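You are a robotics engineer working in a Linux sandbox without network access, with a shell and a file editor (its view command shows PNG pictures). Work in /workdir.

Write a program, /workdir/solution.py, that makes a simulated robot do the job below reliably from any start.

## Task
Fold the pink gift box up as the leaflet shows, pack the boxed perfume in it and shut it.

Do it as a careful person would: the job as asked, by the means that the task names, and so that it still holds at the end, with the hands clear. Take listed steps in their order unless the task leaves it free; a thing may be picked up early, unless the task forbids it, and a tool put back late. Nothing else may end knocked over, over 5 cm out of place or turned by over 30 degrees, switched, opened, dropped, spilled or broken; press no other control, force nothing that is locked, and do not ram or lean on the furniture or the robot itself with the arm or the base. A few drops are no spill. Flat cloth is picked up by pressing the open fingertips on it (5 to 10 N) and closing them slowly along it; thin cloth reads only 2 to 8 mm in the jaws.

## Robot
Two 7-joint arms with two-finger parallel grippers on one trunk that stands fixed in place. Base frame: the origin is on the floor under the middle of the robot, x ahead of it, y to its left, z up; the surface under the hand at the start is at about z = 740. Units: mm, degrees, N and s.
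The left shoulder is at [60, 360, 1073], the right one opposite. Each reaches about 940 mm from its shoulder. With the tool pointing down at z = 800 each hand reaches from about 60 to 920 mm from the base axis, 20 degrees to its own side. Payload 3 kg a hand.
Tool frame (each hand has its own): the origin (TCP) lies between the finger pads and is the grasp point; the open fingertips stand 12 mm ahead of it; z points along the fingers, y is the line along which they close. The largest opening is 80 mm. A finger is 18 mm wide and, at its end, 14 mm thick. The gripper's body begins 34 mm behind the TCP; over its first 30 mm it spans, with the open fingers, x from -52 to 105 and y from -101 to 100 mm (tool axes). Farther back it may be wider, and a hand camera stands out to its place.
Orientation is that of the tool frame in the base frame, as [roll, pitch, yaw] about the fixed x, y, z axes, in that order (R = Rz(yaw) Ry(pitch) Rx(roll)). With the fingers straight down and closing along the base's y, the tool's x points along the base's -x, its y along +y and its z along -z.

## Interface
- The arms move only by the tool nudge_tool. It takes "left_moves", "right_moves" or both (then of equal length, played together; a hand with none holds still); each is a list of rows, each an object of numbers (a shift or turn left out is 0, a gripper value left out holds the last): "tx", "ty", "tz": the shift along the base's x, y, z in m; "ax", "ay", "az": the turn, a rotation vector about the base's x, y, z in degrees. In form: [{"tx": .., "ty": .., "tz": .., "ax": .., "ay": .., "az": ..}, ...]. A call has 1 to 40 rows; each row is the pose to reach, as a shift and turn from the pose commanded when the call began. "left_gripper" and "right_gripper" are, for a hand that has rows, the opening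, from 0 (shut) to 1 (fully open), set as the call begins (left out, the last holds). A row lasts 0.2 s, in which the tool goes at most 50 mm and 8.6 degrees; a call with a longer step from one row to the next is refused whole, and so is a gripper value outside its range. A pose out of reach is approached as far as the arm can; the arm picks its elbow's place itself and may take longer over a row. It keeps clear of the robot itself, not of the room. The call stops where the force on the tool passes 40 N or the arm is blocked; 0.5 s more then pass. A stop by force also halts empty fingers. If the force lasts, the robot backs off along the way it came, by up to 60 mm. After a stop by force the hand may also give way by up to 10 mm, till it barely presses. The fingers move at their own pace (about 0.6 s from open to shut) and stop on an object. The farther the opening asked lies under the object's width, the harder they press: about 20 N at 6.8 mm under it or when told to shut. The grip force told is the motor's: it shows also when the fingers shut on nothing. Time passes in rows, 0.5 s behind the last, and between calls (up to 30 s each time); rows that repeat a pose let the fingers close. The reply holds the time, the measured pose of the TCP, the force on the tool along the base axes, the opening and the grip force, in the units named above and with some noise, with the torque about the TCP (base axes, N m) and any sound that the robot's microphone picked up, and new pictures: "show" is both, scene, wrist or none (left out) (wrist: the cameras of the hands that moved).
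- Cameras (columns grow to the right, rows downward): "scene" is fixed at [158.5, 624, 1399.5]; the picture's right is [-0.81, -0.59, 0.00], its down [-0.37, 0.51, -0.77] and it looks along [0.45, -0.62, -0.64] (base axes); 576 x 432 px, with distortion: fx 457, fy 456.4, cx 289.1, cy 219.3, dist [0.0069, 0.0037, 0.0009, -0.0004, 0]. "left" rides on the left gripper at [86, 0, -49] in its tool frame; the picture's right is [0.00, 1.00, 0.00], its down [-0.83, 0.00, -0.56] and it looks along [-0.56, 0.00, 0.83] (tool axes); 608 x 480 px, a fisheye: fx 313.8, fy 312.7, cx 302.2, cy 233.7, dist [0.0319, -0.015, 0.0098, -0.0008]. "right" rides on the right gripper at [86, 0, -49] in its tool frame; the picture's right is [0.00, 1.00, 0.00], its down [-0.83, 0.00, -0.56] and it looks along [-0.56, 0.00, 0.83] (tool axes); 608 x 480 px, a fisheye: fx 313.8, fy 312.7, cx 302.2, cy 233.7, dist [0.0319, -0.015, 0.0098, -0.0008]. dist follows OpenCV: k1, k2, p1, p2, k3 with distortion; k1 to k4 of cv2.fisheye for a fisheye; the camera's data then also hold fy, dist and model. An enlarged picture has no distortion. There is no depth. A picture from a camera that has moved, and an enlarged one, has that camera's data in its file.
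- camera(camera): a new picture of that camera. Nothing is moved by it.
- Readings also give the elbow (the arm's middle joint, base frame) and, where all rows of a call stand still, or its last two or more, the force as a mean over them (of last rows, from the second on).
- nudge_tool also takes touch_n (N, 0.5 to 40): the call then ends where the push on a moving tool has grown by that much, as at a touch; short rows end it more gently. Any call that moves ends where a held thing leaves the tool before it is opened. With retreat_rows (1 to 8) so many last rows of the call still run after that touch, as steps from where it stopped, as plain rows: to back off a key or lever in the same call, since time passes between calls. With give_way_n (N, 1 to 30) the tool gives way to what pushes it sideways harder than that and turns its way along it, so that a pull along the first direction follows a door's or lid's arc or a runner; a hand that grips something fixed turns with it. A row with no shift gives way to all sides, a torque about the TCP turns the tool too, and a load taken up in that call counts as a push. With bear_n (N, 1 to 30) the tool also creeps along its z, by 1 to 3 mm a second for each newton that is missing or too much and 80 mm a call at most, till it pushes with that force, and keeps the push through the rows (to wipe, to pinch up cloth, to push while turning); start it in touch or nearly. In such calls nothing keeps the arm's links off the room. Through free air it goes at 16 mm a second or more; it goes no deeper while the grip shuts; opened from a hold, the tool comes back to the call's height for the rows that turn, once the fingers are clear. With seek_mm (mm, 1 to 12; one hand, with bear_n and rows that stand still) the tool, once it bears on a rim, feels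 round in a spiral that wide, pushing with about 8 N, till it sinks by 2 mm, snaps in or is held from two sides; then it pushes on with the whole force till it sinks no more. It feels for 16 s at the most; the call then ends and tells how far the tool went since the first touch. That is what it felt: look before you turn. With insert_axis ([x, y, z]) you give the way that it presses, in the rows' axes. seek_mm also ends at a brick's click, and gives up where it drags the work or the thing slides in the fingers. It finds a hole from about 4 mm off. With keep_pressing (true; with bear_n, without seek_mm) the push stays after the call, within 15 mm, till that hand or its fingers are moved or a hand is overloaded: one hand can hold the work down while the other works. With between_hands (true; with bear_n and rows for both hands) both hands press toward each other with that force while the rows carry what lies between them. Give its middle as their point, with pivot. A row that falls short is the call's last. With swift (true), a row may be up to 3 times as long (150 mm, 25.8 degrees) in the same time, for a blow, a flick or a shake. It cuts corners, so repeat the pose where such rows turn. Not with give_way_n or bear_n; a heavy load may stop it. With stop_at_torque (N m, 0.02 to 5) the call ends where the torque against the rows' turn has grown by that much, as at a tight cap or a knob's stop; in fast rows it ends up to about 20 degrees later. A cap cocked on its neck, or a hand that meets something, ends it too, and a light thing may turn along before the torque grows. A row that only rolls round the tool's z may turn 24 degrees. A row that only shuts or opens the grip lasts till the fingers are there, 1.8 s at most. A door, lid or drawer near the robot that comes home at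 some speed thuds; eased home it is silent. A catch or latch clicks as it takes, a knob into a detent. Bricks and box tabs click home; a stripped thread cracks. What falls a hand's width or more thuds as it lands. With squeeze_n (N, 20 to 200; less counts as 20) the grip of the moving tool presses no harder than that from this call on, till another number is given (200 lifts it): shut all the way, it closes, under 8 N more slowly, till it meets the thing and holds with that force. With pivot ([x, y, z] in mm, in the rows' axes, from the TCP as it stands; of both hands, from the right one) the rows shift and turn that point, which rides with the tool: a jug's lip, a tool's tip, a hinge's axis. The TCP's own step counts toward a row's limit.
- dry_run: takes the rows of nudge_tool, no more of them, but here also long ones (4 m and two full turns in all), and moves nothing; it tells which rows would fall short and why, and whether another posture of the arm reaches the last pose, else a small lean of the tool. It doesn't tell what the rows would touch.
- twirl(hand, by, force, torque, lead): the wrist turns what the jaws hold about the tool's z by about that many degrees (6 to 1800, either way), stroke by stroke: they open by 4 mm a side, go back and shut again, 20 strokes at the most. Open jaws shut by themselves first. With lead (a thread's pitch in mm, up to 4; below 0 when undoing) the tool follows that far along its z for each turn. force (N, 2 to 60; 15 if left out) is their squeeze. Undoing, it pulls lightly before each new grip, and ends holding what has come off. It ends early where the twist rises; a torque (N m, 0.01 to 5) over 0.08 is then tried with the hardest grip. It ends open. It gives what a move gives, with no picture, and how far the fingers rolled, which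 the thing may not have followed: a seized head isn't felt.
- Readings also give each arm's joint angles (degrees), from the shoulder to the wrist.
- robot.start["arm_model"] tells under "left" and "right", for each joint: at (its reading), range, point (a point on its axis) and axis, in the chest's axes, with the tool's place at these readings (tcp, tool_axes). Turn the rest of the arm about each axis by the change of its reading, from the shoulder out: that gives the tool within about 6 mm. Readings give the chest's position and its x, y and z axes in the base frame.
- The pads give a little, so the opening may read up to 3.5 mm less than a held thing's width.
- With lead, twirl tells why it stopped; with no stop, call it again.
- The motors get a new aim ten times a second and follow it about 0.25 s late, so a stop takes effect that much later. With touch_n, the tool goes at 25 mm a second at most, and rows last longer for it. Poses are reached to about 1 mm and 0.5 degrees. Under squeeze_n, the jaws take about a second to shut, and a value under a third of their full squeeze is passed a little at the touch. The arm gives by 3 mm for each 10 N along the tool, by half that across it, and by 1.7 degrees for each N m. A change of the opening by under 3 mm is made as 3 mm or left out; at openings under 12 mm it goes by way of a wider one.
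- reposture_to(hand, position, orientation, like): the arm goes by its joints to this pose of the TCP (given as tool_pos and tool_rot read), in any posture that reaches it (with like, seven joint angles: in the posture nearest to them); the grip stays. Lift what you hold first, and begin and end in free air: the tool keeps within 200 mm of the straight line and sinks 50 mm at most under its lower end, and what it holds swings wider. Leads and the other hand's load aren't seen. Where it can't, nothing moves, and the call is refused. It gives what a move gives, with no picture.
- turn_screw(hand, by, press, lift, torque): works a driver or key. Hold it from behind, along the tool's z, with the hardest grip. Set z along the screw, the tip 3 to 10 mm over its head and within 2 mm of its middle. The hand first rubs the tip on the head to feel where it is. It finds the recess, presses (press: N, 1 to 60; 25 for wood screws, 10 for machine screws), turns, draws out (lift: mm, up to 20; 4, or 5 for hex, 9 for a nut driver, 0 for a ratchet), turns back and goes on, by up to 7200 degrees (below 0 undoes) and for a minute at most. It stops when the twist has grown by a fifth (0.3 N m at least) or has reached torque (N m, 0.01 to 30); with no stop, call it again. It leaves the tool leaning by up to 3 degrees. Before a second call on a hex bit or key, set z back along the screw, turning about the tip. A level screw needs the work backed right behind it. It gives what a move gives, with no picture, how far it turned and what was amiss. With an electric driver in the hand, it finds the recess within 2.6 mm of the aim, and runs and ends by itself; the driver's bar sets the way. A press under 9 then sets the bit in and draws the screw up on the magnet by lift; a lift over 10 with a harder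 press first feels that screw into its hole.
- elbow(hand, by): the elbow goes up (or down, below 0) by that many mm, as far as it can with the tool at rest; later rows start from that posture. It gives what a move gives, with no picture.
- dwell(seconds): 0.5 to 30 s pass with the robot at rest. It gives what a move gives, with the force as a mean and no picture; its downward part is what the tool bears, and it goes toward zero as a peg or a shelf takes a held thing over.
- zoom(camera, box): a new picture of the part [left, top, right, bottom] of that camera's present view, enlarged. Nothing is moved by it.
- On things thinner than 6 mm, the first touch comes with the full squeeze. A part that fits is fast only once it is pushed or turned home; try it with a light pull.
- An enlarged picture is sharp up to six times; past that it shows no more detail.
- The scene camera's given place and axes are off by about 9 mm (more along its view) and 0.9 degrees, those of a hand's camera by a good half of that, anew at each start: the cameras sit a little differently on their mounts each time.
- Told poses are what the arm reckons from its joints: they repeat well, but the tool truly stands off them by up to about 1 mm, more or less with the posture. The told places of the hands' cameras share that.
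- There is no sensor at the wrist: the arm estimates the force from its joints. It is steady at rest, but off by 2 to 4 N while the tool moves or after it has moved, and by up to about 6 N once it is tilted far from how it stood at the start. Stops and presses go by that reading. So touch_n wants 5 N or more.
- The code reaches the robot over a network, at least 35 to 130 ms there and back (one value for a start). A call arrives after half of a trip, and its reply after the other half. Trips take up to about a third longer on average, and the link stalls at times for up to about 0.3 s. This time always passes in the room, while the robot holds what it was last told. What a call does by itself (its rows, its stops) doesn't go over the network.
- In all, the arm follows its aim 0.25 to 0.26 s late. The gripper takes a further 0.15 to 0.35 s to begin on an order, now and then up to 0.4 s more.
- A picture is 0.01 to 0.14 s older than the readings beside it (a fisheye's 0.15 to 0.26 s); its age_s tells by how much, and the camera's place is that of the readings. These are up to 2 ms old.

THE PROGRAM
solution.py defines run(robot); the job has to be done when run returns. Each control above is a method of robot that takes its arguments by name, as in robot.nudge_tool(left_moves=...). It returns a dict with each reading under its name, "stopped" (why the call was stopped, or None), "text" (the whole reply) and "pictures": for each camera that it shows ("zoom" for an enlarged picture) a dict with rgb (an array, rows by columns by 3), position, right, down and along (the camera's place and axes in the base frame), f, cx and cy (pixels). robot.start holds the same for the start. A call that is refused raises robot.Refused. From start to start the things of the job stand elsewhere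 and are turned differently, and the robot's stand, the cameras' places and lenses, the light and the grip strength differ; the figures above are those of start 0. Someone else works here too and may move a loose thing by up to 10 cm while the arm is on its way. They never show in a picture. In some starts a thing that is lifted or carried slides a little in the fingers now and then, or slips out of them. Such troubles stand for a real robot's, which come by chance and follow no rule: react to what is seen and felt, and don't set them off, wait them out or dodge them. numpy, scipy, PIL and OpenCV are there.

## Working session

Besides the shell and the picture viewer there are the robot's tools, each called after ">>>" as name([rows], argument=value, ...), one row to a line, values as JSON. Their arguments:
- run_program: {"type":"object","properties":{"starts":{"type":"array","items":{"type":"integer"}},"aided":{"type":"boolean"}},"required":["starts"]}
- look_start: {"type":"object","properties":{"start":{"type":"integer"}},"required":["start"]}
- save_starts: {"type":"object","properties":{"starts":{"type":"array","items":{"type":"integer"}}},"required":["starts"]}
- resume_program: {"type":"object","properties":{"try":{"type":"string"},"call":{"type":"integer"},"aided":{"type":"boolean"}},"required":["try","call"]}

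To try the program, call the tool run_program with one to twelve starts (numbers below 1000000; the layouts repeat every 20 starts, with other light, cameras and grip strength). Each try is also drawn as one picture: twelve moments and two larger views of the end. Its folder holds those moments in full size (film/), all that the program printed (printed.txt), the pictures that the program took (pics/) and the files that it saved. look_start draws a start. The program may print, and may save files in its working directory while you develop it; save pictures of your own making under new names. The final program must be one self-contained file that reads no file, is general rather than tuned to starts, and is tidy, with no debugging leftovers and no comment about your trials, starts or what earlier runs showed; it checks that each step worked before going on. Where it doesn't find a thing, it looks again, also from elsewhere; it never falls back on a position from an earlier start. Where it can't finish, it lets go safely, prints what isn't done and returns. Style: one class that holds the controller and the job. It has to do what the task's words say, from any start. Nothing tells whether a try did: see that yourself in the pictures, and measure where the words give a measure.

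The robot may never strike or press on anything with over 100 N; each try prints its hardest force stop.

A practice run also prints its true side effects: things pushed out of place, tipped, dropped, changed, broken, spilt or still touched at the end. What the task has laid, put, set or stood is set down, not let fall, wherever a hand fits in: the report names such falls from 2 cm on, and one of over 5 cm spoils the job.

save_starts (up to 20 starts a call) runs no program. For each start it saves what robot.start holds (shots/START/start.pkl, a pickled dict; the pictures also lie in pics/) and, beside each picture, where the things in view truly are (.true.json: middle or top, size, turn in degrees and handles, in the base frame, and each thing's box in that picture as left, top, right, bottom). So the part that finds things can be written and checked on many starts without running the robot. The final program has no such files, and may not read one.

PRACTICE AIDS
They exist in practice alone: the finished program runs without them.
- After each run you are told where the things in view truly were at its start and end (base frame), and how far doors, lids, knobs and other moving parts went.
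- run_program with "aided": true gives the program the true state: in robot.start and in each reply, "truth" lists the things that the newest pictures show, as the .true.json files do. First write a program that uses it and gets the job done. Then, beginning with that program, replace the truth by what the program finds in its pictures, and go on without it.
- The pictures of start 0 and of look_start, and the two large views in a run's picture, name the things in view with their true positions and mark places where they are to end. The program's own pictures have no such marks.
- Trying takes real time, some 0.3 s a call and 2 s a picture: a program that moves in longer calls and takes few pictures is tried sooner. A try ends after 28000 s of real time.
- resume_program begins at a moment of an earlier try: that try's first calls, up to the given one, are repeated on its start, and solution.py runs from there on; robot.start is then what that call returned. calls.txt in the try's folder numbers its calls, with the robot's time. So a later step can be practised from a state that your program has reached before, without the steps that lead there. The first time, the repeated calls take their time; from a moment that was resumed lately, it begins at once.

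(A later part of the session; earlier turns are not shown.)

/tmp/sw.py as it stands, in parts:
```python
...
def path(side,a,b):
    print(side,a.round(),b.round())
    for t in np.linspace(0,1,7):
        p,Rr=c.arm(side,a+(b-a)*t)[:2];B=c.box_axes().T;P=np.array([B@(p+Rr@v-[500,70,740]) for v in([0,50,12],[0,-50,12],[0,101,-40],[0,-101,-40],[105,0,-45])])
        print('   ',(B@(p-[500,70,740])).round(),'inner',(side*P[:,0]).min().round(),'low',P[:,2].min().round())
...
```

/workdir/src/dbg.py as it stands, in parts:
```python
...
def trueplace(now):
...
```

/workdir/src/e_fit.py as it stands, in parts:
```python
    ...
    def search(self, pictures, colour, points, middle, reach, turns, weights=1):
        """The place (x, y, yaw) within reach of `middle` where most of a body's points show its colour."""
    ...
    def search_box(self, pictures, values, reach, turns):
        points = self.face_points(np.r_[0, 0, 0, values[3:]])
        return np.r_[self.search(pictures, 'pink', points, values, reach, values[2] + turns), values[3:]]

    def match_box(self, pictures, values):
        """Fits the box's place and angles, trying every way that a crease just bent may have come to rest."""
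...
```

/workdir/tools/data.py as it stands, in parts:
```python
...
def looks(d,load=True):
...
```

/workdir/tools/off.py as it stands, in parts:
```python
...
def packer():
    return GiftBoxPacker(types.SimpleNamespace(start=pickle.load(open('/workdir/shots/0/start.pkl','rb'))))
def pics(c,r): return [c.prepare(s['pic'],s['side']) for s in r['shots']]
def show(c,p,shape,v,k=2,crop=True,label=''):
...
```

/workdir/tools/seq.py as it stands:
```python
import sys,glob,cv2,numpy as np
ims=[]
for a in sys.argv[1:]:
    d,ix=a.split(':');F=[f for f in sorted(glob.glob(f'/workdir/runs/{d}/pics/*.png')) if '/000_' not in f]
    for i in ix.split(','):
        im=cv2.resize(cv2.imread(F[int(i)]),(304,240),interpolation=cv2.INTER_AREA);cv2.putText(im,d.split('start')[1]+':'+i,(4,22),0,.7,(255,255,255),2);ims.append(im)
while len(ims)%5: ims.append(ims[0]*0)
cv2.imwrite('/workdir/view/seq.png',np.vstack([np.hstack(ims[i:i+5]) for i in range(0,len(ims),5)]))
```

```bash
cd /workdir && cat runs/043_start6/printed.txt; awk '/## fold_wing\(1/{p=1} p' runs/043_start6/log.txt | cut -c1-200 | sed 's/rt=8[0-9] //' | head -48; grep -n -A14 "def hold_rim" old/src_043/b_job.py
```

```text
Broken off: stopped in row 2 (right hand): the force on the tool passed its limit at 40 N (the readings are from after the stop); the commanded pose is now the measured one
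FAILED bring_to_work_place 0 call 68
Broken off: stopped in row 3 (right hand): the force on the tool passed its limit at 48 N (the readings are from after the stop); the commanded pose is now the measured one
FAILED bring_to_work_place 1 call 81
Broken off: stopped in row 14 (right hand): the force on the tool changed by as much as was asked; the commanded pose now lies on the row's line, as far along as the tool got
FAILED pack_perfume 0 call 326
Broken off: stopped in row 3 (right hand): the force on the tool changed by as much as was asked; the commanded pose now lies on the row's line, as far along as the tool got
FAILED pack_perfume 1 call 342
Broken off: stopped in row 3 (right hand): the force on the tool changed by as much as was asked; the commanded pose now lies on the row's line, as far along as the tool got
FAILED pack_perfume 2 call 358
Not done: pack the perfume; shut the lid
## fold_wing(1,) 0
[276] hold_rim:577 t=489 L p=-94,-8,80 o=59.6 F=-1,1,2 R F=-0,-1,13 | lw=93 | d=-0,-0,0
[277] hold_rim:579 t=490 L p=-94,-8,73 o=59.6 F=-0,1,9 R F=0,-0,16 | lw=93 | d=-0,0,0
[278] hold_rim:580 t=492 L p=-92,-8,71 o=59.6 F=4,-0,15 R F=-0,-0,15 bear=20 | lt=95 li=86 lw=93 | d=-0,0,0
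[279] release:591 t=494 L F=2,1,19 R p=54,-56,37 o=30.0 F=0,-0,2 | lt=95 li=85 lw=94 | d=-0,-0,-0
[280] release:592 t=496 L F=4,1,19 R p=114,-104,128 o=30.0 F=0,-1,1 | lt=95 li=85 lw=95 | d=-1,-0,-0 tilt=1
[281] stand_by:787 t=498 L F=2,0,20 R p=200,-20,231 o=79.6 F=-1,-0,1 | lt=95 li=85 lw=94 | d=-0,0,0
[283] stand_by:792 t=500 L F=3,1,19 R p=250,-20,302 o=79.6 F=-0,-1,0 | lt=95 li=85 lw=94 | d=0,0,0
[284] swing:812 t=503 L p=-91,-8,71 o=59.6 F=3,0,20 R p=250,-19,302 o=79.6 F=0,-1,2 q=-104,29,107,150,68,56,46 asked=-107,26,110,150,70,59,45 | lt=95 li=85 lw=94 | d=-0,-0,-0
[285] stand_by:794 t=504 L F=3,2,17 R p=252,-1,202 o=79.6 F=-0,-0,1 | lt=95 li=85 lw=95 | d=-0,-0,-0 tilt=1
[286] fold_wing:418 t=506 L F=1,-0,21 R p=133,99,112 o=39.6 F=0,-0,2 | lt=95 li=85 lw=95 | d=-0,-0,-0
[287] fold_wing:419 t=511 L F=-1,0,19 R p=78,44,112 o=39.6 F=4,0,2 | LID=3 lt=95 li=85 lw=97 rw=114 | d=-1,-0,-0 tilt=2
[288] fold_wing:419 t=512 L F=-0,-0,19 R p=71,48,112 o=39.6 F=3,-1,3 | lt=95 li=85 lw=97 rw=127 | d=-1,0,-0 tilt=1
[289] fold_wing:421 t=513 L F=0,0,19 R p=64,43,112 o=26.8 F=2,0,1 | lt=95 li=85 lw=96 rw=135 | d=-1,-0,-0 tilt=1
[290] fold_wing:421 t=514 L F=2,1,19 R p=64,51,112 o=11.2 F=1,-1,2 | lt=95 li=85 lw=95 rw=162 | d=-1,0,-0 tilt=1
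[291] fold_wing:422 t=518 L p=-92,-8,71 o=59.6 F=1,1,19 R p=64,51,112 o=11.2 F=1,-1,2 | lt=95 li=85 lw=95 rw=162 | d=-1,0,-0
[292] fold_wing:423 t=520 L F=0,1,21 R p=139,36,112 o=40.0 F=0,-0,1 | lt=95 li=85 lw=95 rw=94 | d=-1,0,-0
[293] stand_by:787 t=522 L F=3,2,20 R p=251,1,202 o=80.0 F=-1,0,1 | lt=95 li=85 lw=95 rw=94 | d=-1,0,-0
   q l -61,60,58,138,50,37,28 sw=52 r -73,34,74,145,66,51,34 sw=32 place 487,76,-91
## fold_flap 0
[295] stand_by:792 t=523 L F=2,2,19 R p=250,-21,301 o=80.0 F=1,-1,1 | lt=95 li=85 lw=95 rw=94 | d=0,-0,0
[296] swing:812 t=526 L p=-90,-8,71 o=59.6 F=3,2,20 R p=250,-20,302 o=80.0 F=1,-0,0 q=-93,31,122,139,-29,62,-16 asked=-92,32,121,139,-31,62,-15 | lt=95 li=85 lw=95 rw=94 | d=0,-0,0
[297] stand_by:794 t=528 L F=3,3,20 R p=200,-21,232 o=80.0 F=1,-1,1 | lt=95 li=85 lw=95 rw=94 | d=0,-0,0
[298] fold_flap:436 t=529 L F=2,2,21 R p=200,20,282 o=80.0 F=1,-1,-0 | lt=95 li=85 lw=95 rw=94 | d=0,-0,0
[299] fold_flap:439 t=531 L F=-1,-2,20 R p=0,52,206 o=40.0 F=1,0,0 | lt=95 li=85 lw=95 rw=94 | d=-0,-0,0
[300] fold_flap:440 t=533 L F=-0,-1,19 R p=0,52,206 o=2.8 F=1,0,0 | lt=95 li=85 lw=95 rw=94 | d=-0,-0,0
[301] fold_flap:441 t=536 L F=-1,-1,19 R p=0,137,88 o=2.8 F=-0,2,2 | B=88 LID=-92 TUCK=126 lt=95 li=85 lw=93 rw=94 | d=-0,-0,-0
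[302] fold_flap:442 t=542 L p=-90,-8,71 o=59.6 F=-1,-1,19 R p=-0,136,88 o=2.8 F=1,2,2 | LID=-93 TUCK=127 lt=95 li=85 lw=93 rw=94 | d=-0,-0,-0
[303] fold_flap:443 t=543 L F=-2,-0,19 R p=-0,125,153 o=2.8 F=-1,-0,0 | LID=-58 TUCK=83 lt=95 li=85 lw=93 rw=94 | d=-0,-0,-0
[304] fold_flap:444 t=545 L F=-1,2,19 R p=-0,125,153 o=35.6 F=1,-0,-0 | LID=-55 TUCK=74 lt=95 li=85 lw=93 rw=94 | d=-0,-0,-0
[305] fold_flap:445 t=546 L F=-1,2,20 R p=-0,110,228 o=35.6 F=-1,-1,-0 | LID=-55 TUCK=74 lt=95 li=85 lw=93 rw=94 | d=-0,-0,-0
[306] stand_by:787 t=548 L F=0,-1,21 R p=201,-20,232 o=80.0 F=-1,0,0 | LID=-55 TUCK=74 lt=95 li=85 lw=93 | d=-0,-0,-0
[307] stand_by:792 t=549 L F=-0,-1,21 R p=250,-20,302 o=80.0 F=-0,1,-0 | LID=-55 TUCK=74 lt=95 li=85 lw=93 | d=-1,-0,-0
[308] swing:812 t=552 L p=-90,-8,71 o=59.6 F=1,1,19 R p=250,-20,301 o=80.0 F=0,0,-0 q=-78,48,112,137,-47,73,-3 asked=-78,49,112,137,-46,73,-3 | LID=-55 TUCK=74 lt=95 li=85 lw=93 | d=-1,-0,-0
[309] stand_by:794 t=554 L F=0,0,18 R p=200,-20,232 o=80.0 F=0,0,1 | LID=-55 TUCK=74 lt=95 li=85 lw=93 | d=-1,-0,-0
   q l -61,60,58,138,50,37,28 sw=52 r -64,42,98,137,-49,62,2 sw=44 place 487,77,-91
## pack_perfume 0
[311] grasp_perfume:608 t=555 L F=-0,-0,21 R p=355,-19,142 o=76.0 F=-1,-1,1 | LID=-55 TUCK=74 lt=95 li=85 lw=93 | d=0,0,0
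[313] grasp_perfume:608 t=557 L F=0,-0,19 R p=356,-19,72 o=76.0 F=0,-0,2 | LID=-55 TUCK=74 lt=95 li=85 lw=93 | d=0,0,0
[315] grasp_perfume:615 t=559 L F=2,-2,19 R p=356,-18,27 o=76.0 F=-0,-0,1 | LID=-55 TUCK=74 lt=95 li=85 lw=93 | d=0,0,0
[316] grasp_perfume:616 t=563 L F=1,-2,18 R p=355,-18,27 o=44.8 F=0,-1,1 | LID=-55 TUCK=74 lt=95 li=85 lw=93 | d=0,0,0
[318] pack_perfume:458 t=568 L F=0,-2,19 R p=10,-12,99 o=44.8 F=1,-1,1 | LID=-55 lt=95 li=85 lw=93 | d=0,0,0
[319] pack_perfume:458 t=568 L F=-0,-2,19 R p=1,2,99 o=44.8 F=1,-1,-0 | LID=-55 lt=95 li=85 lw=93 rw=94 | d=0,0,0
[321] pack_perfume:461 t=572 L F=0,1,19 R p=0,2,36 o=44.8 F=-0,0,1 STOP stopped in row 14 (right hand): the force on the tool changed by as much as was asked; the commanded pose now lies on the row's 
[322] let_go:629 t=574 L F=1,1,21 R p=-0,0,36 o=63.6 F=2,-3,2 | F=88 B=85 lt=95 li=85 lw=93 | d=-0,1,1
[323] let_go:631 t=577 L F=1,1,21 R p=0,2,270 o=64.8 F=-0,0,-0 | LID=-55 TUCK=73 lt=95 li=85 lw=93 | d=-1,1,1
[324] stand_by:787 t=579 L F=0,2,21 R p=199,-20,231 o=79.6 F=0,0,0 | LID=-55 TUCK=73 lt=95 li=85 lw=93 | d=-1,1,1
[325] release:594 t=580 L p=-162,-9,126 o=59.6 F=2,-0,1 | LID=-55 TUCK=73 lt=95 li=85 lw=93 rw=94 | d=-1,1,1
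465:    def hold_rim(self, side):
466-        """Holds the box with level fingers on a side wall, clear of the lid, and frees the other hand."""
467-        def over(u, z):
468-            return self.at([side * u, -8, z], self.level(side), (-EDGE, 0, TIP))
469-
470-        if self.holds.get(side) != 'rim':
471-            self.stand_by(side, level=True)
472-            self.fly(side, [over(130, 110), over(100, 85), over(84, 70)], 58)
473-            self.holds[side] = 'rim'
474-            self.go(side, [over(84, z) for z in (64, 61, 59)])
475-            self.bear(side, 20)
476-            self.hand_over(-side)
477-
478-    def hand_over(self, side):
479-        self.release(side)
```

```bash
cd /workdir && ls runs/048_start117/pics/*.png | grep -v /000_ | wc -l; ls runs/048_start117/pics/*.png | tail -16 | xargs -n1 basename | tr '\n' ' '; tail -95 runs/048_start117/calls.txt | cut -c1-150 | head -60
```

```text
70
408_right.png 426_left.png 427_right.png 431_left.png 432_right.png 437_right.png 439_right.png 447_right.png 464_left.png 465_right.png 469_left.png 470_right.png 475_right.png 477_right.png 494_left.png 495_right.png 351 613.0 s nudge_tool
352 614.0 s dwell
353 614.1 s camera
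354 617.1 s nudge_tool
355 620.5 s nudge_tool
356 623.0 s dwell
357 624.6 s nudge_tool
358 627.2 s nudge_tool
359 628.2 s dwell
360 628.3 s camera
361 631.8 s nudge_tool
362 633.8 s nudge_tool
363 635.2 s nudge_tool
364 636.6 s nudge_tool
365 639.1 s nudge_tool
366 641.7 s nudge_tool
367 643.1 s nudge_tool
368 644.9 s nudge_tool
369 646.8 s nudge_tool
370 648.9 s nudge_tool
371 650.7 s nudge_tool
372 652.0 s nudge_tool
373 654.0 s nudge_tool
374 655.2 s nudge_tool
375 657.8 s dwell
376 658.8 s dwell
377 658.9 s camera
378 659.0 s camera
379 664.3 s nudge_tool
380 665.3 s nudge_tool
381 666.3 s dwell
382 666.4 s camera
383 666.4 s camera
384 668.3 s nudge_tool
385 669.5 s nudge_tool
386 671.2 s nudge_tool
387 672.3 s dwell
388 672.4 s camera
389 673.5 s dwell
390 673.5 s camera
391 676.4 s nudge_tool
392 679.8 s nudge_tool
393 682.3 s dwell
394 683.9 s nudge_tool
395 686.5 s nudge_tool
396 687.5 s dwell
397 687.6 s camera
398 691.1 s nudge_tool
399 693.2 s nudge_tool
400 694.8 s nudge_tool
401 696.1 s nudge_tool
402 698.7 s nudge_tool
403 701.3 s nudge_tool
404 702.7 s nudge_tool
405 704.5 s nudge_tool
406 705.8 s nudge_tool
407 707.1 s nudge_tool
408 708.9 s nudge_tool
409 710.3 s nudge_tool
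410 712.2 s nudge_tool
```

```bash
cd /workdir && ls runs/048_start117/pics/*.png | grep -v /000_ | xargs -n1 basename | awk '{print NR-1":"$0}' | tail -27 | tr '\n' ' '; python3 tools/seq.py 048_start117:44,45,46,47,48,49,50,51,52,53,54,55,56,57,58,59,60,61,62,63,64,65,66,67,68; grep -c . runs/048_start117/calls.txt
```

```text
43:332_left.png 44:340_right.png 45:354_right.png 46:372_right.png 47:375_right.png 48:379_right.png 49:383_right.png 50:386_right.png 51:390_right.png 52:397_right.png 53:400_right.png 54:408_right.png 55:426_left.png 56:427_right.png 57:431_left.png 58:432_right.png 59:437_right.png 60:439_right.png 61:447_right.png 62:464_left.png 63:465_right.png 64:469_left.png 65:470_right.png 66:475_right.png 67:477_right.png 68:494_left.png 69:495_right.png 445
```

View /workdir/view/seq.png

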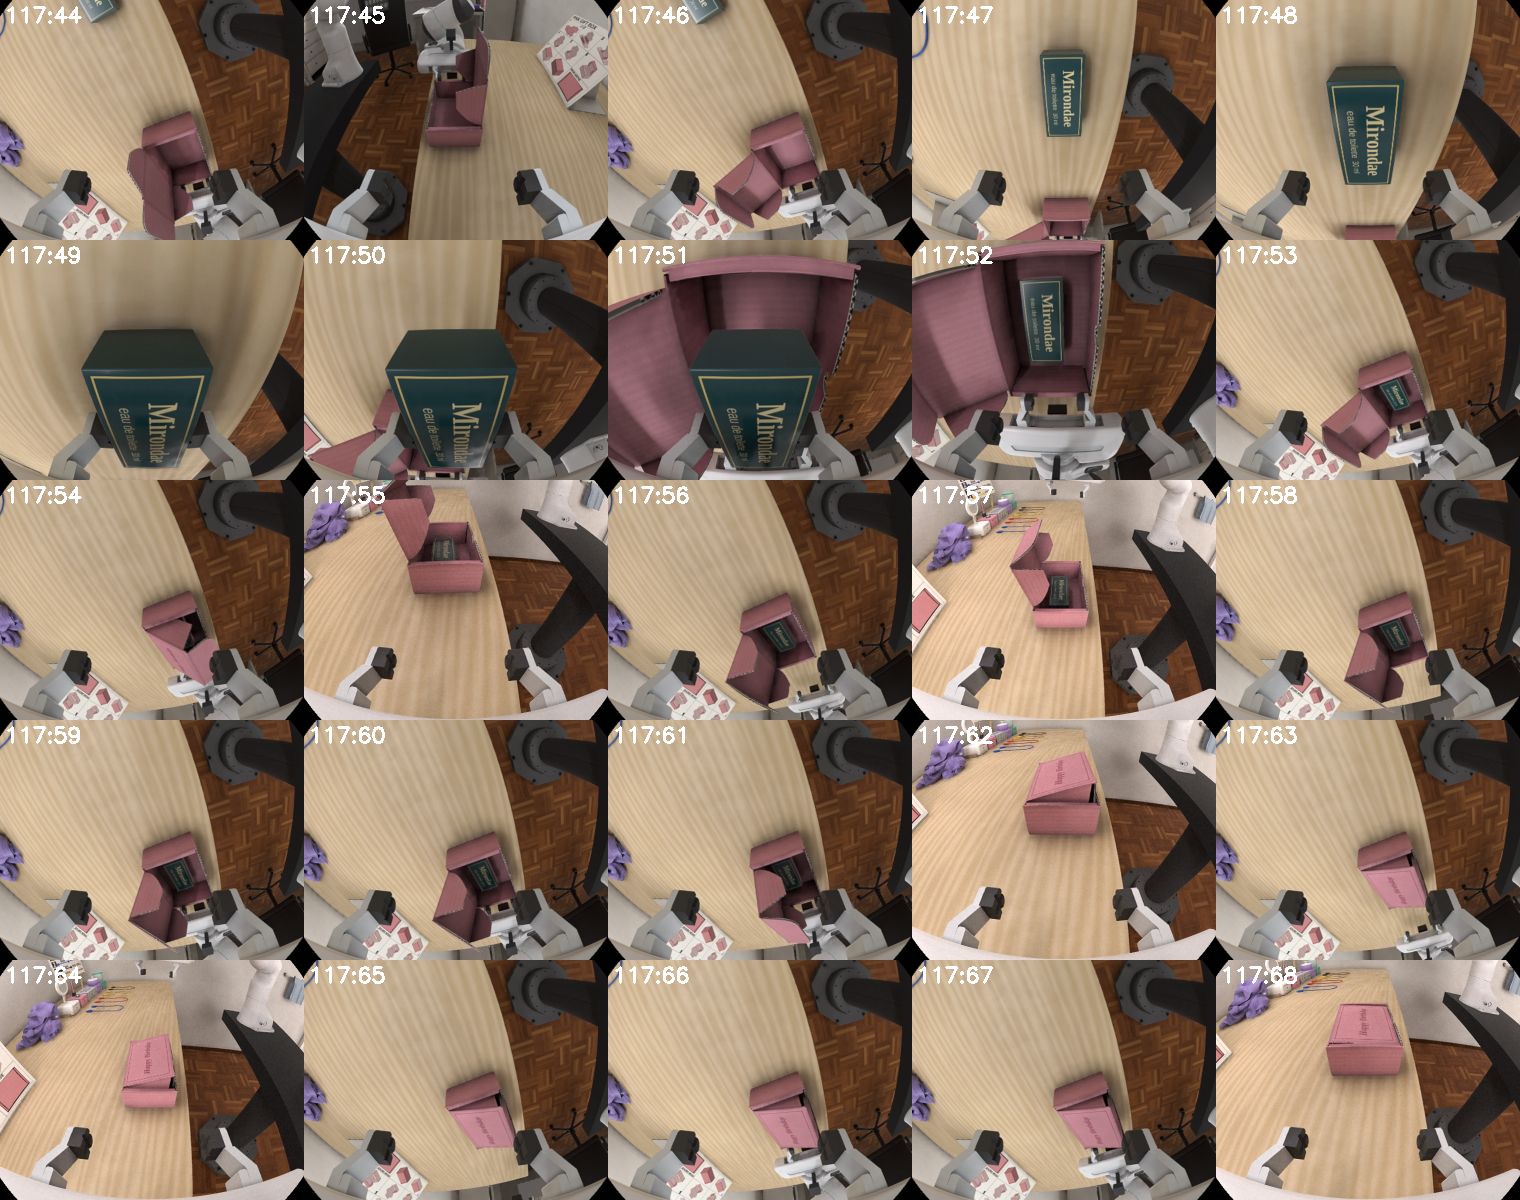

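```bash
cd /workdir && for s in 046_start36 044_start28 046_start25 045_start30 043_start7; do echo "== $s"; awk '/hold_rim/{p=1} /tuck_lid/{p=0} p' runs/$s/log.txt | python3 -c "
import sys,re
o=[]
for l in sys.stdin:
    m=re.search(r'look#.*place=([^ ]+).*err=(.*)',l)
    if m: o.append('\n  LOOK '+m[1]+' e'+m[2].split(',')[0]+':');continue
    d=re.search(r'\| d=(-?\d+)',l);p=re.search(r' L p=(-?\d+)',l);F=re.search(r' L (?:p=[^ ]+ o=[^ ]+ )?F=(-?\d+)',l);lt=re.search(r'lt=(\d+)',l);lo=re.search(r'lo=(\d+)',l)
    if d: o.append((f'[p{p[1]}]' if p else '')+f'd{d[1]}/F{F[1] if F else None}'+('*' if lt and int(lt[1])>92 else ''))
print(' '.join(o))"; done
```

```text
== 046_start36
[p-99]d-0/F1 [p-97]d-0/F1 [p-95]d-0/F3* d-1/F4* d-1/F2* d-1/F3* 
  LOOK 505.2,76.0,-90.1 e-1.6: d2/F3* [p-92]d1/F3* d1/F2* d2/F3* d1/F-0* d1/F0* d1/F-1* d1/F0* [p-93]d1/F1* d1/F4* d0/F4* 
  LOOK 505.2,76.0,-90.1 e-0.0: d-0/F4* [p-92]d-0/F3* d-0/F2* d-0/F2* d-0/F4* d-1/F4* d-1/F4* [p-93]d-1/F2* d-1/F3* d-1/F4* d-1/F3* d-1/F2* d-1/F4* [p-92]d-1/F4* d-1/F4* 
  LOOK 505.8,78.3,-90.6 e-1.3: d1/F1* d1/F3* d1/F3* d1/F3* d1/F2* d1/F2* d1/F3* d1/F3* d1/F3* d1/F3* d1/F1* d1/F1* d1/F1* 
  LOOK 506.8,78.6,-90.6 e-1.0: d1/F4* d1/F1* [p-90]d1/F1* d1/F2* d1/F1* 
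  LOOK 505.9,78.5,-90.4 e-0.9:
== 044_start28
[p-97]d-1/F0 [p-97]d-1/F-0 [p-97]d-1/F-0 d-1/F-1 d-1/F0 d-1/F1 
  LOOK 498.6,70.4,-90.3 e-0.3: d0/F1 [p-95]d0/F1 d0/F1 d0/F1 d-1/F2* d-1/F2* d-1/F1* d-1/F2* [p-95]d-1/F1* d-1/F3* d-1/F3* 
  LOOK 498.6,70.4,-90.3 e1.1: d-1/F3* [p-94]d-2/F3* d-2/F2* d-2/F3* d-2/F2* d-2/F3* d-2/F2* [p-94]d-3/F1* d-3/F0* d-3/F2* d-3/F2* d-3/F1* d-3/F1* [p-94]d-3/F3* d-3/F2* 
  LOOK 498.1,74.4,-90.8 e-0.9: d1/F2* d1/F0* d1/F1* d1/F2* d1/F2* d1/F1* d1/F1* d1/F0* d1/F0* d1/F-0* d1/F-1* d1/F-1* d0/F0* d0/F-0* d0/F1* d0/F2* 
  LOOK 498.4,74.5,-90.4 e-0.5: d1/F-1* d1/F-0* [p-90]d1/F-1* d1/F-1* d1/F-0* 
  LOOK 497.6,74.0,-90.3 e0.0:
== 046_start25
[p-97]d1/F-2 [p-96]d1/F-3 [p-96]d1/F-2 d1/F-2 d1/F-3 d1/F-1 
  LOOK 499.4,67.8,-92.6 e-0.8: d1/F-2 [p-96]d1/F-1 d1/F-2 d1/F0 d1/F-1 d1/F-1 d1/F-0* d1/F0* [p-96]d0/F0* d0/F0* d0/F1* 
  LOOK 499.4,67.8,-92.6 e-0.3: d0/F1* [p-95]d0/F1* d0/F1* d-0/F1* d-0/F0* d-0/F1* d-0/F-0* [p-95]d-1/F-0* d-1/F-0* d-1/F-0* d-1/F0* d-1/F1* d-1/F2* [p-95]d-1/F1* d-1/F1* 
  LOOK 499.2,69.9,-92.9 e-1.1: d1/F0* d1/F1* d1/F0* d1/F-0* d1/F-1* d1/F-1* d1/F-2* d1/F-1* d1/F1* d1/F1* d1/F-0* d1/F1* d1/F-1* 
  LOOK 500.4,69.6,-92.4 e-0.5: d0/F-0* d1/F-1* [p-93]d1/F-1* d1/F-0* d0/F1* 
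  LOOK 499.6,69.8,-92.3 e-0.7:
== 045_start30
[p-97]d-0/F-2 [p-96]d-0/F-0 [p-96]d-0/F-0 d-0/F-0 d-0/F-0 d-0/F0 
  LOOK 490.6,64.6,-90.0 e-1.2: d1/F-0 [p-94]d1/F0 d1/F-0 d1/F-0 d1/F-0 d1/F0* d0/F-1* d0/F1* [p-94]d-0/F0* d-0/F3* d-0/F3* 
  LOOK 490.6,64.6,-90.0 e0.4: d-1/F3* [p-93]d-1/F2* d-1/F2* d-2/F2* d-2/F2* d-2/F2* d-2/F2* [p-94]d-2/F1* d-3/F0* d-2/F2* d-2/F1* d-3/F1* d-3/F1* [p-93]d-2/F1* d-3/F1* 
  LOOK 490.5,68.8,-90.0 e-1.7: d2/F2* d2/F3* d1/F1* d1/F3* d1/F2* d1/F3* d1/F2* d1/F2* d1/F2* d1/F2* d1/F2* d1/F2* d1/F3* 
  LOOK 491.4,69.4,-89.7 e-1.8: d2/F3* d2/F2* d2/F1* d1/F1* d1/F1 d1/F4* d1/F3* [p-160]d0/F-2* [p-252]d0/F-2* 
  LOOK 492.6,70.5,-89.2 e-1.5: [p-97]d2/F-1* [p-97]d2/F-1* [p-96]d2/F-3* 
  LOOK 492.4,70.1,-89.3 e-1.4: d1/F-2* d1/F-2* 
  LOOK 492.4,70.0,-89.4 e-1.4: d2/F-3* d2/F-4* [p-97]d2/F-3* d2/F-2* d2/F-2* 
  LOOK 492.0,69.6,-89.4 e-1.3:
== 043_start7
[p-94]d-0/F0 [p-93]d-0/F0 [p-91]d-0/F1* d-0/F1* d-0/F2* d-0/F1* d0/F1* [p-91]d0/F0* d0/F1* d0/F1* d-0/F-2* d-1/F-2* d-1/F-1* d-0/F0* [p-92]d-0/F-0* d-0/F-1* d-0/F-1* d0/F-0* [p-91]d0/F1* d-0/F-1* d-0/F0* d-0/F1* d-0/F1* d-0/F1* [p-91]d-0/F0* d-0/F1* d-0/F1* d-0/F-0* d-0/F1* d-0/F1* [p-91]d-0/F-0* d-0/F0* d0/F1* d0/F2* d0/F1* d0/F0* d-0/F2* d-0/F1* d-0/F2* d-0/F2* d-0/F0* d-0/F1* d-0/F1* d0/F0* [p-91]d-0/F0* d-0/F1* d-0/F1*
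```

```bash
cd /workdir && python3 -c "
import cv2,numpy as np
a=cv2.imread('runs/048_start117/pics/397_right.png')[230:430,150:400]
b=cv2.imread('runs/048_start117/pics/408_right.png')[230:430,240:490]
cv2.imwrite('view/a.png',cv2.resize(np.hstack([a,b]),None,fx=3,fy=3,interpolation=cv2.INTER_CUBIC))"
```

```text
(no output)
```

View /workdir/view/a.png

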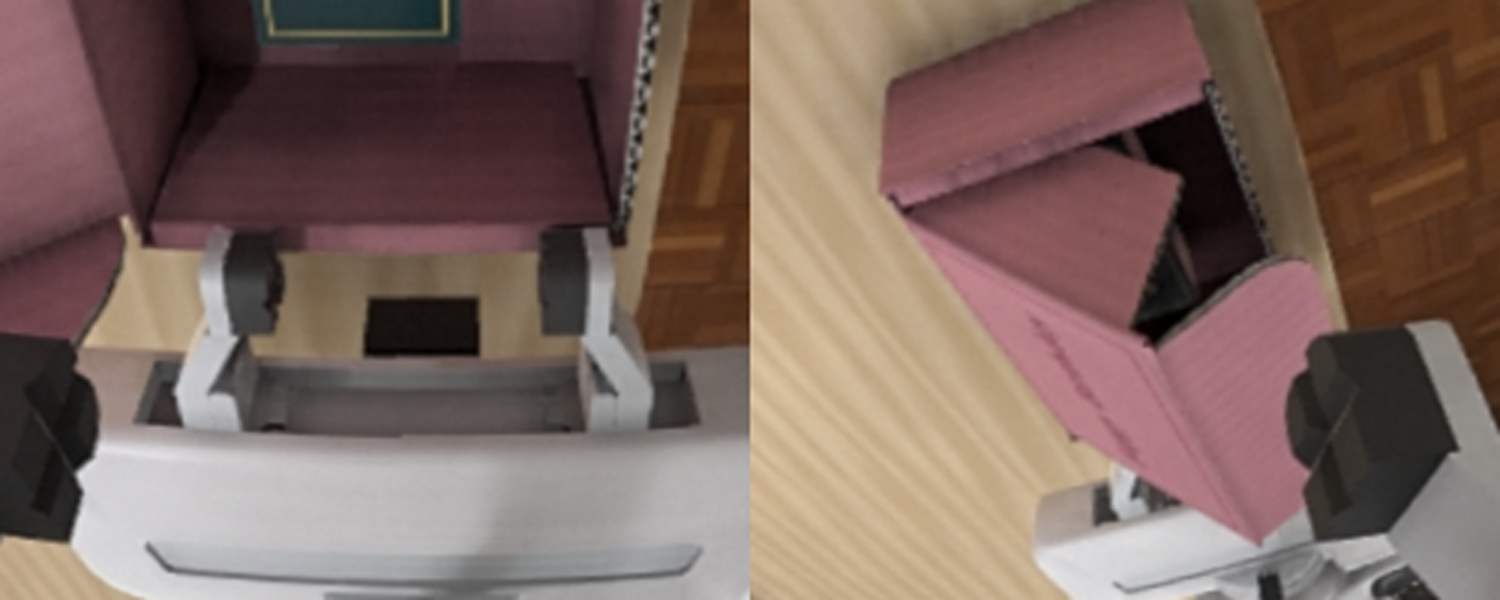

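```bash
cd /workdir && awk '/## fold_back_ear\(-1/{p=1} /## fold_side_wall/{p=0} p' runs/049_start119/log.txt | cut -c1-190 | grep -E "^##|look|front_ear" | head -60
```

```text
## fold_back_ear(-1,) 0
   look#15 q=0.51 place=453.8,70.4,-92.4 B=68/68 lbe=86/83 err=-0.3,-0.3,0.1
## fold_front_ear(-1,) 0
[117] fold_front_ear:321 t=217 L p=-139,-106,20 o=39.9 F=-0,-1,2 R F=2,-3,21 | F=84 B=68 lfe=-5 rfe=-5 lbe=83 rbe=-7 | d=0,0,-0
[118] fold_front_ear:322 t=219 L p=-106,-47,20 o=39.9 F=-0,-2,0 R F=3,-3,23 | F=86 B=68 lfe=80 rfe=-5 lbe=83 rbe=-7 | d=0,0,-0
[119] fold_front_ear:323 t=220 L p=-107,-47,20 o=39.9 F=-0,-2,0 R p=185,0,15 o=65.7 F=2,-3,21 | F=86 B=68 lfe=79 rfe=-5 lbe=83 rbe=-7 | d=0,0,-0
[120] fold_front_ear:324 t=224 L p=-68,-61,38 o=40.2 F=-2,1,0 R F=2,-3,21 | F=73 B=68 lfe=147 rfe=-5 lbe=83 rbe=-7 | d=0,0,-0
[121] fold_front_ear:326 t=228 L p=-68,-61,38 o=39.9 F=-2,1,1 R p=185,0,15 o=65.7 F=2,-3,21 | F=73 B=68 lfe=147 rfe=-5 lbe=83 rbe=-7 | d=0,0,-0
[122] fold_front_ear:327 t=230 L p=-112,-66,91 o=39.9 F=0,-0,-1 R F=4,-3,24 | F=78 lfe=85 rfe=-5 lbe=83 rbe=-7 | d=0,0,-0
   look#16 q=0.56 place=453.5,69.7,-92.4 lfe=85/85 err=0.4,-0.6,0.0
## fold_back_ear(1,) 0
   look#17 q=0.51 place=453.9,70.1,-92.3  err=-0.1,-0.3,0.4
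   look#18 q=0.55 place=453.3,70.2,-92.3 B=82/83 err=-0.2,-0.8,0.5
   look#19 q=0.62 place=453.6,70.1,-92.5 B=69/69 rbe=84/83 err=-0.2,-0.3,0.5
## fold_front_ear(1,) 0
[154] fold_front_ear:321 t=292 L F=1,-0,1 R p=137,-108,31 o=51.3 F=-1,-0,-1 STOP stopped in row 8 (right hand):  at 40 N  | F=77 B=69 lfe=85 rfe=-3 lbe=83 rbe=83 | d=0,1,-0
## FAILED
## fold_front_ear(1,) 1
   look#20 q=0.61 place=458.6,71.4,-91.1 rfe=-3/-3 err=-0.4,-0.6,0.2
   look#21 q=0.66 place=458.8,71.8,-91.2  err=-0.9,-0.2,0.2
[168] fold_front_ear:321 t=314 L F=-3,-2,20 R p=139,-106,20 o=39.9 F=-1,-0,1 | F=78 B=70 lfe=85 rfe=-3 lbe=83 rbe=83 | d=1,0,-0
[169] fold_front_ear:322 t=316 L F=-3,-3,21 R p=107,-47,21 o=39.9 F=-1,-0,-0 | F=86 B=70 lfe=85 rfe=82 lbe=83 rbe=83 | d=1,0,-0
[170] fold_front_ear:323 t=318 L p=-183,0,15 o=66.0 F=-3,-3,20 R p=107,-47,21 o=39.9 F=-1,0,0 | F=86 B=70 lfe=85 rfe=82 lbe=83 rbe=83 | d=1,0,-0
[171] fold_front_ear:324 t=321 L F=-4,-3,23 R p=68,-60,39 o=39.9 F=-1,0,0 | F=74 B=70 lfe=85 rfe=149 lbe=83 rbe=83 | d=1,0,-0
[172] fold_front_ear:326 t=325 L p=-183,0,15 o=66.0 F=-4,-3,24 R p=68,-60,39 o=39.9 F=-1,0,1 | F=74 B=70 lfe=85 rfe=149 lbe=83 rbe=83 | d=1,0,-0
[173] fold_front_ear:327 t=328 L F=-4,-3,23 R p=111,-66,93 o=39.9 F=-1,-0,0 | F=78 lfe=85 rfe=86 lbe=83 rbe=83 | d=1,0,-0
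   look#22 q=0.68 place=459.1,71.5,-91.1 rfe=85/86 err=-0.7,-0.0,0.2
```

```bash
cd /workdir && for f in runs/04[4569]_*/log.txt; do awk -v f=$f '/^## /{s=$2} /look#/{print f, s, $0}' $f; done | python3 -c "
import sys,re
R=[]
for l in sys.stdin:
    q=[float(x) for x in re.search(r'q=([\d.,]+)',l)[1].split(',')];R.append((max(q),l.strip().replace('runs/','').replace('/log.txt','')))
R.sort();print(len(R))
for r in R[:32]: print(r[1][:170])"; for f in runs/04[569]_*/log.txt; do grep -A12 "## fold_front_ear" $f | grep -E "fold_front_ear:[0-9]+" | awk -F: 'NR==1{k=$2+0} ($2+0)==k' | sed -E 's/.*\] [^ ]+ t=[0-9]+//; s/[LR] F=[^ ]+//; s/[lr]be=[0-9]+//g; s/B=[0-9]+//; s/STOP[^|]*/STOP/; s/o=[0-9.]+//; s/ +/ /g' | tr '\n' ';'; echo; done
```

```text
740
049_start119 shut_lid    look#42 q=0.03,0.05 place=458.8,65.7,-89.5 LID=26/-27 TUCK=75/73 err=1.1,144.3,-0.1
049_start119 shut_lid    look#45 q=0.04,0.05 place=458.8,65.7,-89.5 LID=26 TUCK=75 err=1.1,144.4,-0.1
049_start119 shut_lid    look#43 q=0.02,0.12 place=458.8,65.7,-89.5 LID=26 TUCK=75 err=1.1,144.4,-0.1
049_start119 shut_lid    look#44 q=0.02,0.13 place=458.8,65.7,-89.5 LID=26 TUCK=75 err=1.1,144.4,-0.1
049_start119 shut_lid    look#41 q=0.20,0.05 place=458.8,65.7,-89.5 LID=26/-35 err=-0.1,93.7,0.6
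044_start23 fold_side_wall(1,)    look#26 q=0.24,0.02 place=500.4,71.8,-90.1 ro=91 err=-0.9,-0.6,-0.1
044_start20 fold_side_wall(1,)    look#25 q=0.27 place=500.3,62.0,-92.6 ro=89 err=-0.1,0.3,0.2
044_start28 fold_side_wall(1,)    look#24 q=0.29 place=501.0,71.8,-89.7 ro=89 err=-0.4,0.0,-0.0
046_start37 fold_front_wall    look#13 q=0.34 place=532.1,71.0,-90.9 F=92/83 err=-0.0,-0.9,-0.1
045_start44 fold_front_wall    look#14 q=0.36 place=500.9,53.9,-91.3 F=91/83 err=0.2,-1.2,-0.1
045_start30 fold_side_wall(1,)    look#24 q=0.40 place=490.4,63.9,-90.2 B=87/88 ro=90 err=-0.7,-0.6,0.0
046_start37 fold_side_wall(1,)    look#24 q=0.40 place=532.1,73.9,-90.2 B=87/88 ro=89 err=-0.2,-0.8,0.4
044_start23 bring_to_work_place    look#11 q=0.41,0.40 place=435.4,65.9,-90.2  err=-2.3,-0.1,0.1
045_start31 bring_to_work_place    look#10 q=0.40,0.41 place=500.6,57.4,-92.8  err=0.6,0.6,0.0
044_start22 fold_front_wall    look#14 q=0.42 place=488.4,71.0,-92.7 F=90/83 err=-0.9,-0.7,-0.2
045_start38 fold_back_ear(-1,)    look#19 q=0.42 place=503.8,70.7,-90.4 B=66/66 lbe=83/82 err=-0.1,-0.2,0.2
045_start38 fold_back_wall    look#18 q=0.42 place=504.0,71.2,-90.4 B=81/82 err=-0.7,0.8,-0.1
045_start38 fold_front_ear(-1,)    look#20 q=0.43 place=503.6,70.4,-90.5 lfe=84/84 err=0.5,-0.4,0.1
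045_start26 bring_to_work_place    look#12 q=0.44,0.44 place=451.5,79.7,-90.7  err=0.6,-1.6,0.1
045_start30 bring_to_work_place    look#11 q=0.44,0.43 place=489.1,60.0,-90.0  err=-0.7,-1.0,0.2
045_start32 bring_to_work_place    look#13 q=0.44,0.44 place=434.1,64.1,-91.4  err=-0.1,0.1,0.1
045_start38 bring_to_work_place    look#12 q=0.44,0.43 place=449.1,68.4,-93.5  err=-0.4,0.0,0.1
044_start22 bring_to_work_place    look#11 q=0.45,0.44 place=437.2,71.2,-94.4  err=-0.9,-0.8,0.1
045_start38 fold_front_wall    look#17 q=0.45 place=505.2,70.3,-90.9 F=90/84 err=0.1,0.1,-0.1
046_start36 bring_to_work_place    look#11 q=0.45,0.44 place=462.2,74.2,-95.5  err=-0.3,-0.1,0.1
049_start117 bring_to_work_place    look#10 q=0.44,0.45 place=560.7,58.8,-92.8  err=1.7,0.8,0.2
044_start20 bring_to_work_place    look#12 q=0.46,0.45 place=498.5,60.3,-92.5  err=0.3,-0.4,0.2
044_start30 bring_to_work_place    look#11 q=0.46,0.46 place=498.9,64.0,-90.5  err=-0.6,-1.2,0.1
045_start32 fold_side_wall(1,)    look#26 q=0.46 place=498.1,71.7,-89.7  err=-0.0,1.0,-0.0
045_start32 fold_side_wall(1,)    look#27 q=0.46 place=499.1,72.2,-89.6 B=88/88 ro=89 err=-0.4,1.0,0.2
045_start38 fold_side_wall(-1,)    look#30 q=0.46 place=502.0,70.8,-90.6  err=-0.0,-0.1,0.2
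046_start27 fold_side_wall(1,)    look#24 q=0.46 place=498.7,74.2,-91.0 B=88/88 ro=89 err=-2.3,-1.3,0.0
 L p=-139,-106,20 F=0,0,1 | F=83 rbe=-5 | d=0,1,-0; R p=139,-105,21 F=0,-1,0 | F=78 lfe=85 | d=-1,1,-0;
 L p=-138,-107,20 F=-2,1,-0 | F=83 rbe=-6 | d=0,1,-0; R p=138,-106,19 F=2,-0,0 | F=78 lfe=84 | d=1,1,-0;
 L p=-138,-106,20 F=-0,-0,-0 | F=84 lfe=-5 rfe=-5 rbe=-6 | d=-1,0,0; R p=138,-106,20 F=5,0,0 | F=79 lfe=85 rfe=-4 | d=1,-0,-0;
 L p=-138,-107,20 F=-2,-3,-0 | F=84 lfe=-5 rfe=-5 rbe=-5 | d=-0,0,-0; R p=138,-107,19 F=-0,-2,-2 | F=80 lfe=85 rfe=-4 | d=0,-0,-0;
 L p=-138,-107,20 F=-2,-2,0 | F=84 lfe=-6 rfe=-6 rbe=-4 | d=-0,0,-0; R p=138,-106,20 F=0,-1,0 | F=79 lfe=84 rfe=-5 | d=0,-0,-0;
 L p=-138,-106,20 F=-1,1,-0 | F=84 lfe=-5 rfe=-5 rbe=-5 | d=0,0,-0; R p=138,-107,20 F=0,-2,1 | F=79 lfe=84 rfe=-3 | d=0,1,-0;
 L p=-138,-106,20 F=1,1,-0 | F=84 lfe=-6 rfe=-6 rbe=-6 | d=-0,-0,0; R p=138,-106,20 F=-0,-3,2 | F=79 lfe=85 rfe=-6 | d=0,1,-0;
 L p=-138,-107,20 F=0,-1,0 | F=83 lfe=-3 rfe=-3 rbe=-7 | d=-0,1,0; R p=139,-106,20 F=2,1,-1 | F=79 lfe=85 rfe=-3 | d=-0,-0,-0;
 L p=-138,-107,20 F=1,2,-2 | F=84 lfe=-4 rfe=-4 rbe=-4 | d=-0,-0,-0; R p=139,-106,20 F=0,-0,-1 | F=79 lfe=84 rfe=-3 | d=0,0,-0;
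 L p=-138,-106,20 F=-1,-2,1 | F=83 rbe=-5 | d=1,1,-0; R p=138,-106,20 F=-1,2,1 | F=78 lfe=83 | d=1,1,-0;
 L p=-138,-107,20 F=0,-1,1 | F=83 rbe=-6 | d=1,1,0; R p=138,-106,20 F=-2,-3,2 | F=79 lfe=84 | d=1,0,-0;
 L p=-138,-106,20 F=-1,-1,1 | F=83 rbe=-7 | d=0,2,0; R p=139,-106,20 F=-1,-2,-1 | F=78 lfe=85 | d=0,1,-0;
 L p=-138,-107,20 F=0,1,-1 | F=83 rbe=-6 | d=1,1,-0; R p=138,-107,20 F=1,-0,-0 | F=78 lfe=85 | d=0,0,0;
 L p=-139,-107,20 F=1,-1,1 | F=83 lfe=-3 rfe=-3 rbe=-7 | d=0,1,0; R p=138,-107,20 F=0,-1,1 | F=79 lfe=84 rfe=-3 | d=1,0,-0;
 L p=-138,-107,21 F=0,1,-1 | F=84 lfe=-5 rfe=-5 rbe=-5 | d=-0,-0,-0; R p=138,-105,21 F=-1,-1,1 | F=78 lfe=86 rfe=-3 | d=-0,1,-0;
 L p=-137,-106,20 F=1,-0,-1 | F=83 rbe=-4 | d=-0,0,0; R p=138,-106,21 F=-0,-1,0 | F=79 lfe=84 | d=-0,1,-0;
 L p=-138,-106,20 F=-0,2,2 | F=83 rbe=-5 | d=0,0,-0; R p=138,-107,20 F=-0,-2,-1 | F=79 lfe=84 | d=0,0,-0;
 L p=-138,-106,19 F=0,-1,0 | F=84 lfe=-3 rfe=-5 | d=-3,-2,0; R p=138,-106,20 F=2,1,0 | F=80 lfe=85 rfe=-3 | d=-2,-2,-0;
 L p=-139,-106,20 F=-0,-1,2 | F=84 lfe=-5 rfe=-5 rbe=-7 | d=0,0,-0; R p=137,-108,31 F=-1,-0,-1 STOP| F=77 lfe=85 rfe=-3 | d=0,1,-0; R p=139,-106,20 F=-1,-0,1 | F=78 lfe=85 rfe=-3 | d=1,0,-0;
```

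```bash
cd /workdir && sed -n 168,180p src/b_job.py; export OMP_NUM_THREADS=1 OPENBLAS_NUM_THREADS=1; cat > /tmp/t10.py <<'E'
import sys;sys.path.insert(0,'/workdir/tools')
from off import *
R=looks('/workdir/runs/049_start119');r=R[41]
c=packer();p=r['prior'];c.place=p['place'].copy();c.angles=dict(p['angles']);c.loose=set(p['loose']);c.mounts={k:v.copy() for k,v in p['mounts'].items()};c.bent=dict(r['bent'])
P=pics(c,r);print('true',trueplace(r['truth']))
for ang in ({**c.angles,**c.bent},c.angles,{**c.angles,'lid':-35}):
  for reach in (130,200):
    t=time.time();g=np.r_[c.place,list(ang.values())]
    s=c.search_box(P,g,reach,np.arange(-40,41,5));v,q=c.match_box(P,s);print(ang['lid'],reach,s[:3],v[:3],v[6],round(q,2),round(time.time()-t,1))
    s=c.search_box(P,v,reach,np.arange(-40,41,5));v,q=c.match_box(P,s);print('   again',s[:3],v[:3],v[6],round(q,2))
cv2.imwrite('/workdir/view/a.png',show(c,P[0],c.blank,v,2,False))
E
python3 /tmp/t10.py
```

```text
        ear = f'{SIDES[side]} back ear'
        self.hold_panel(-side)
        self.stand_by(side)
        if self.angles['back wall'] < 76:
            self.raise_back_wall(side)
        self.bent = {'back wall': 80, ear: 83}
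        self.fly(side, [self.above(push(-8, 100, 25, 0, 8), 90), push(-8, 85, 25, 0, 8), push(-8, 45, 13, 0, 8)], 50)
        self.go(side, [push(angle, 41, 13, 0) for angle in (-5, 10, 25, 40, 55, 62)])
        self.wait(1)
        self.go(side, [push(40, 41, 13, 0), push(20, 41, 14, 0), push(20, 41, 27, 10)]
                + [push(angle, 40, 27, angle - 10) for angle in (35, 50, 65)])
        self.go(side, [push(angle, np.interp(angle, [65, 100], [40, 36]), np.interp(angle, [90, 110], [27, 30]),
true [365.1  64.8 -90.1]
7 130 [ 389.1   71.9 -115. ] [ 387.3   67.3 -110.9] 3.2606541256646704 0.05 1.4
   again [ 374.3   63.3 -100.9] [363.9  65.4 -89.9] -27.954067354683215 0.69
7 200 [ 381.1   66.9 -105. ] [364.4  65.3 -89.9] -30.80526783944722 0.68 1.6
   again [364.4  65.3 -89.9] [364.2  65.1 -89.9] -34.04925093938809 0.71
-55.53256538106022 130 [362.1  71.9 -90. ] [364.4  65.1 -89.8] -35.045851244059804 0.71 1.7
   again [360.4  61.1 -89.8] [364.5  65.1 -89.8] -35.62233809677197 0.69
-55.53256538106022 200 [368.6  79.4 -90. ] [364.3  65.1 -89.8] -34.55153735567551 0.71 1.7
   again [364.3  65.1 -89.8] [364.6  65.1 -89.8] -36.04229649855221 0.7
-35 130 [362.1  62.9 -90. ] [364.4  65.1 -89.8] -34.10338387955922 0.66 1.7
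   again [360.4  61.1 -89.8] [364.5  65.1 -89.8] -35.963065597719975 0.69
-35 200 [ 368.6   66.9 -100. ] [364.5  65.  -89.8] -34.34439287985139 0.74 1.8
   again [364.5  65.  -89.8] [364.5  65.1 -89.8] -35.96575128032205 0.72
```

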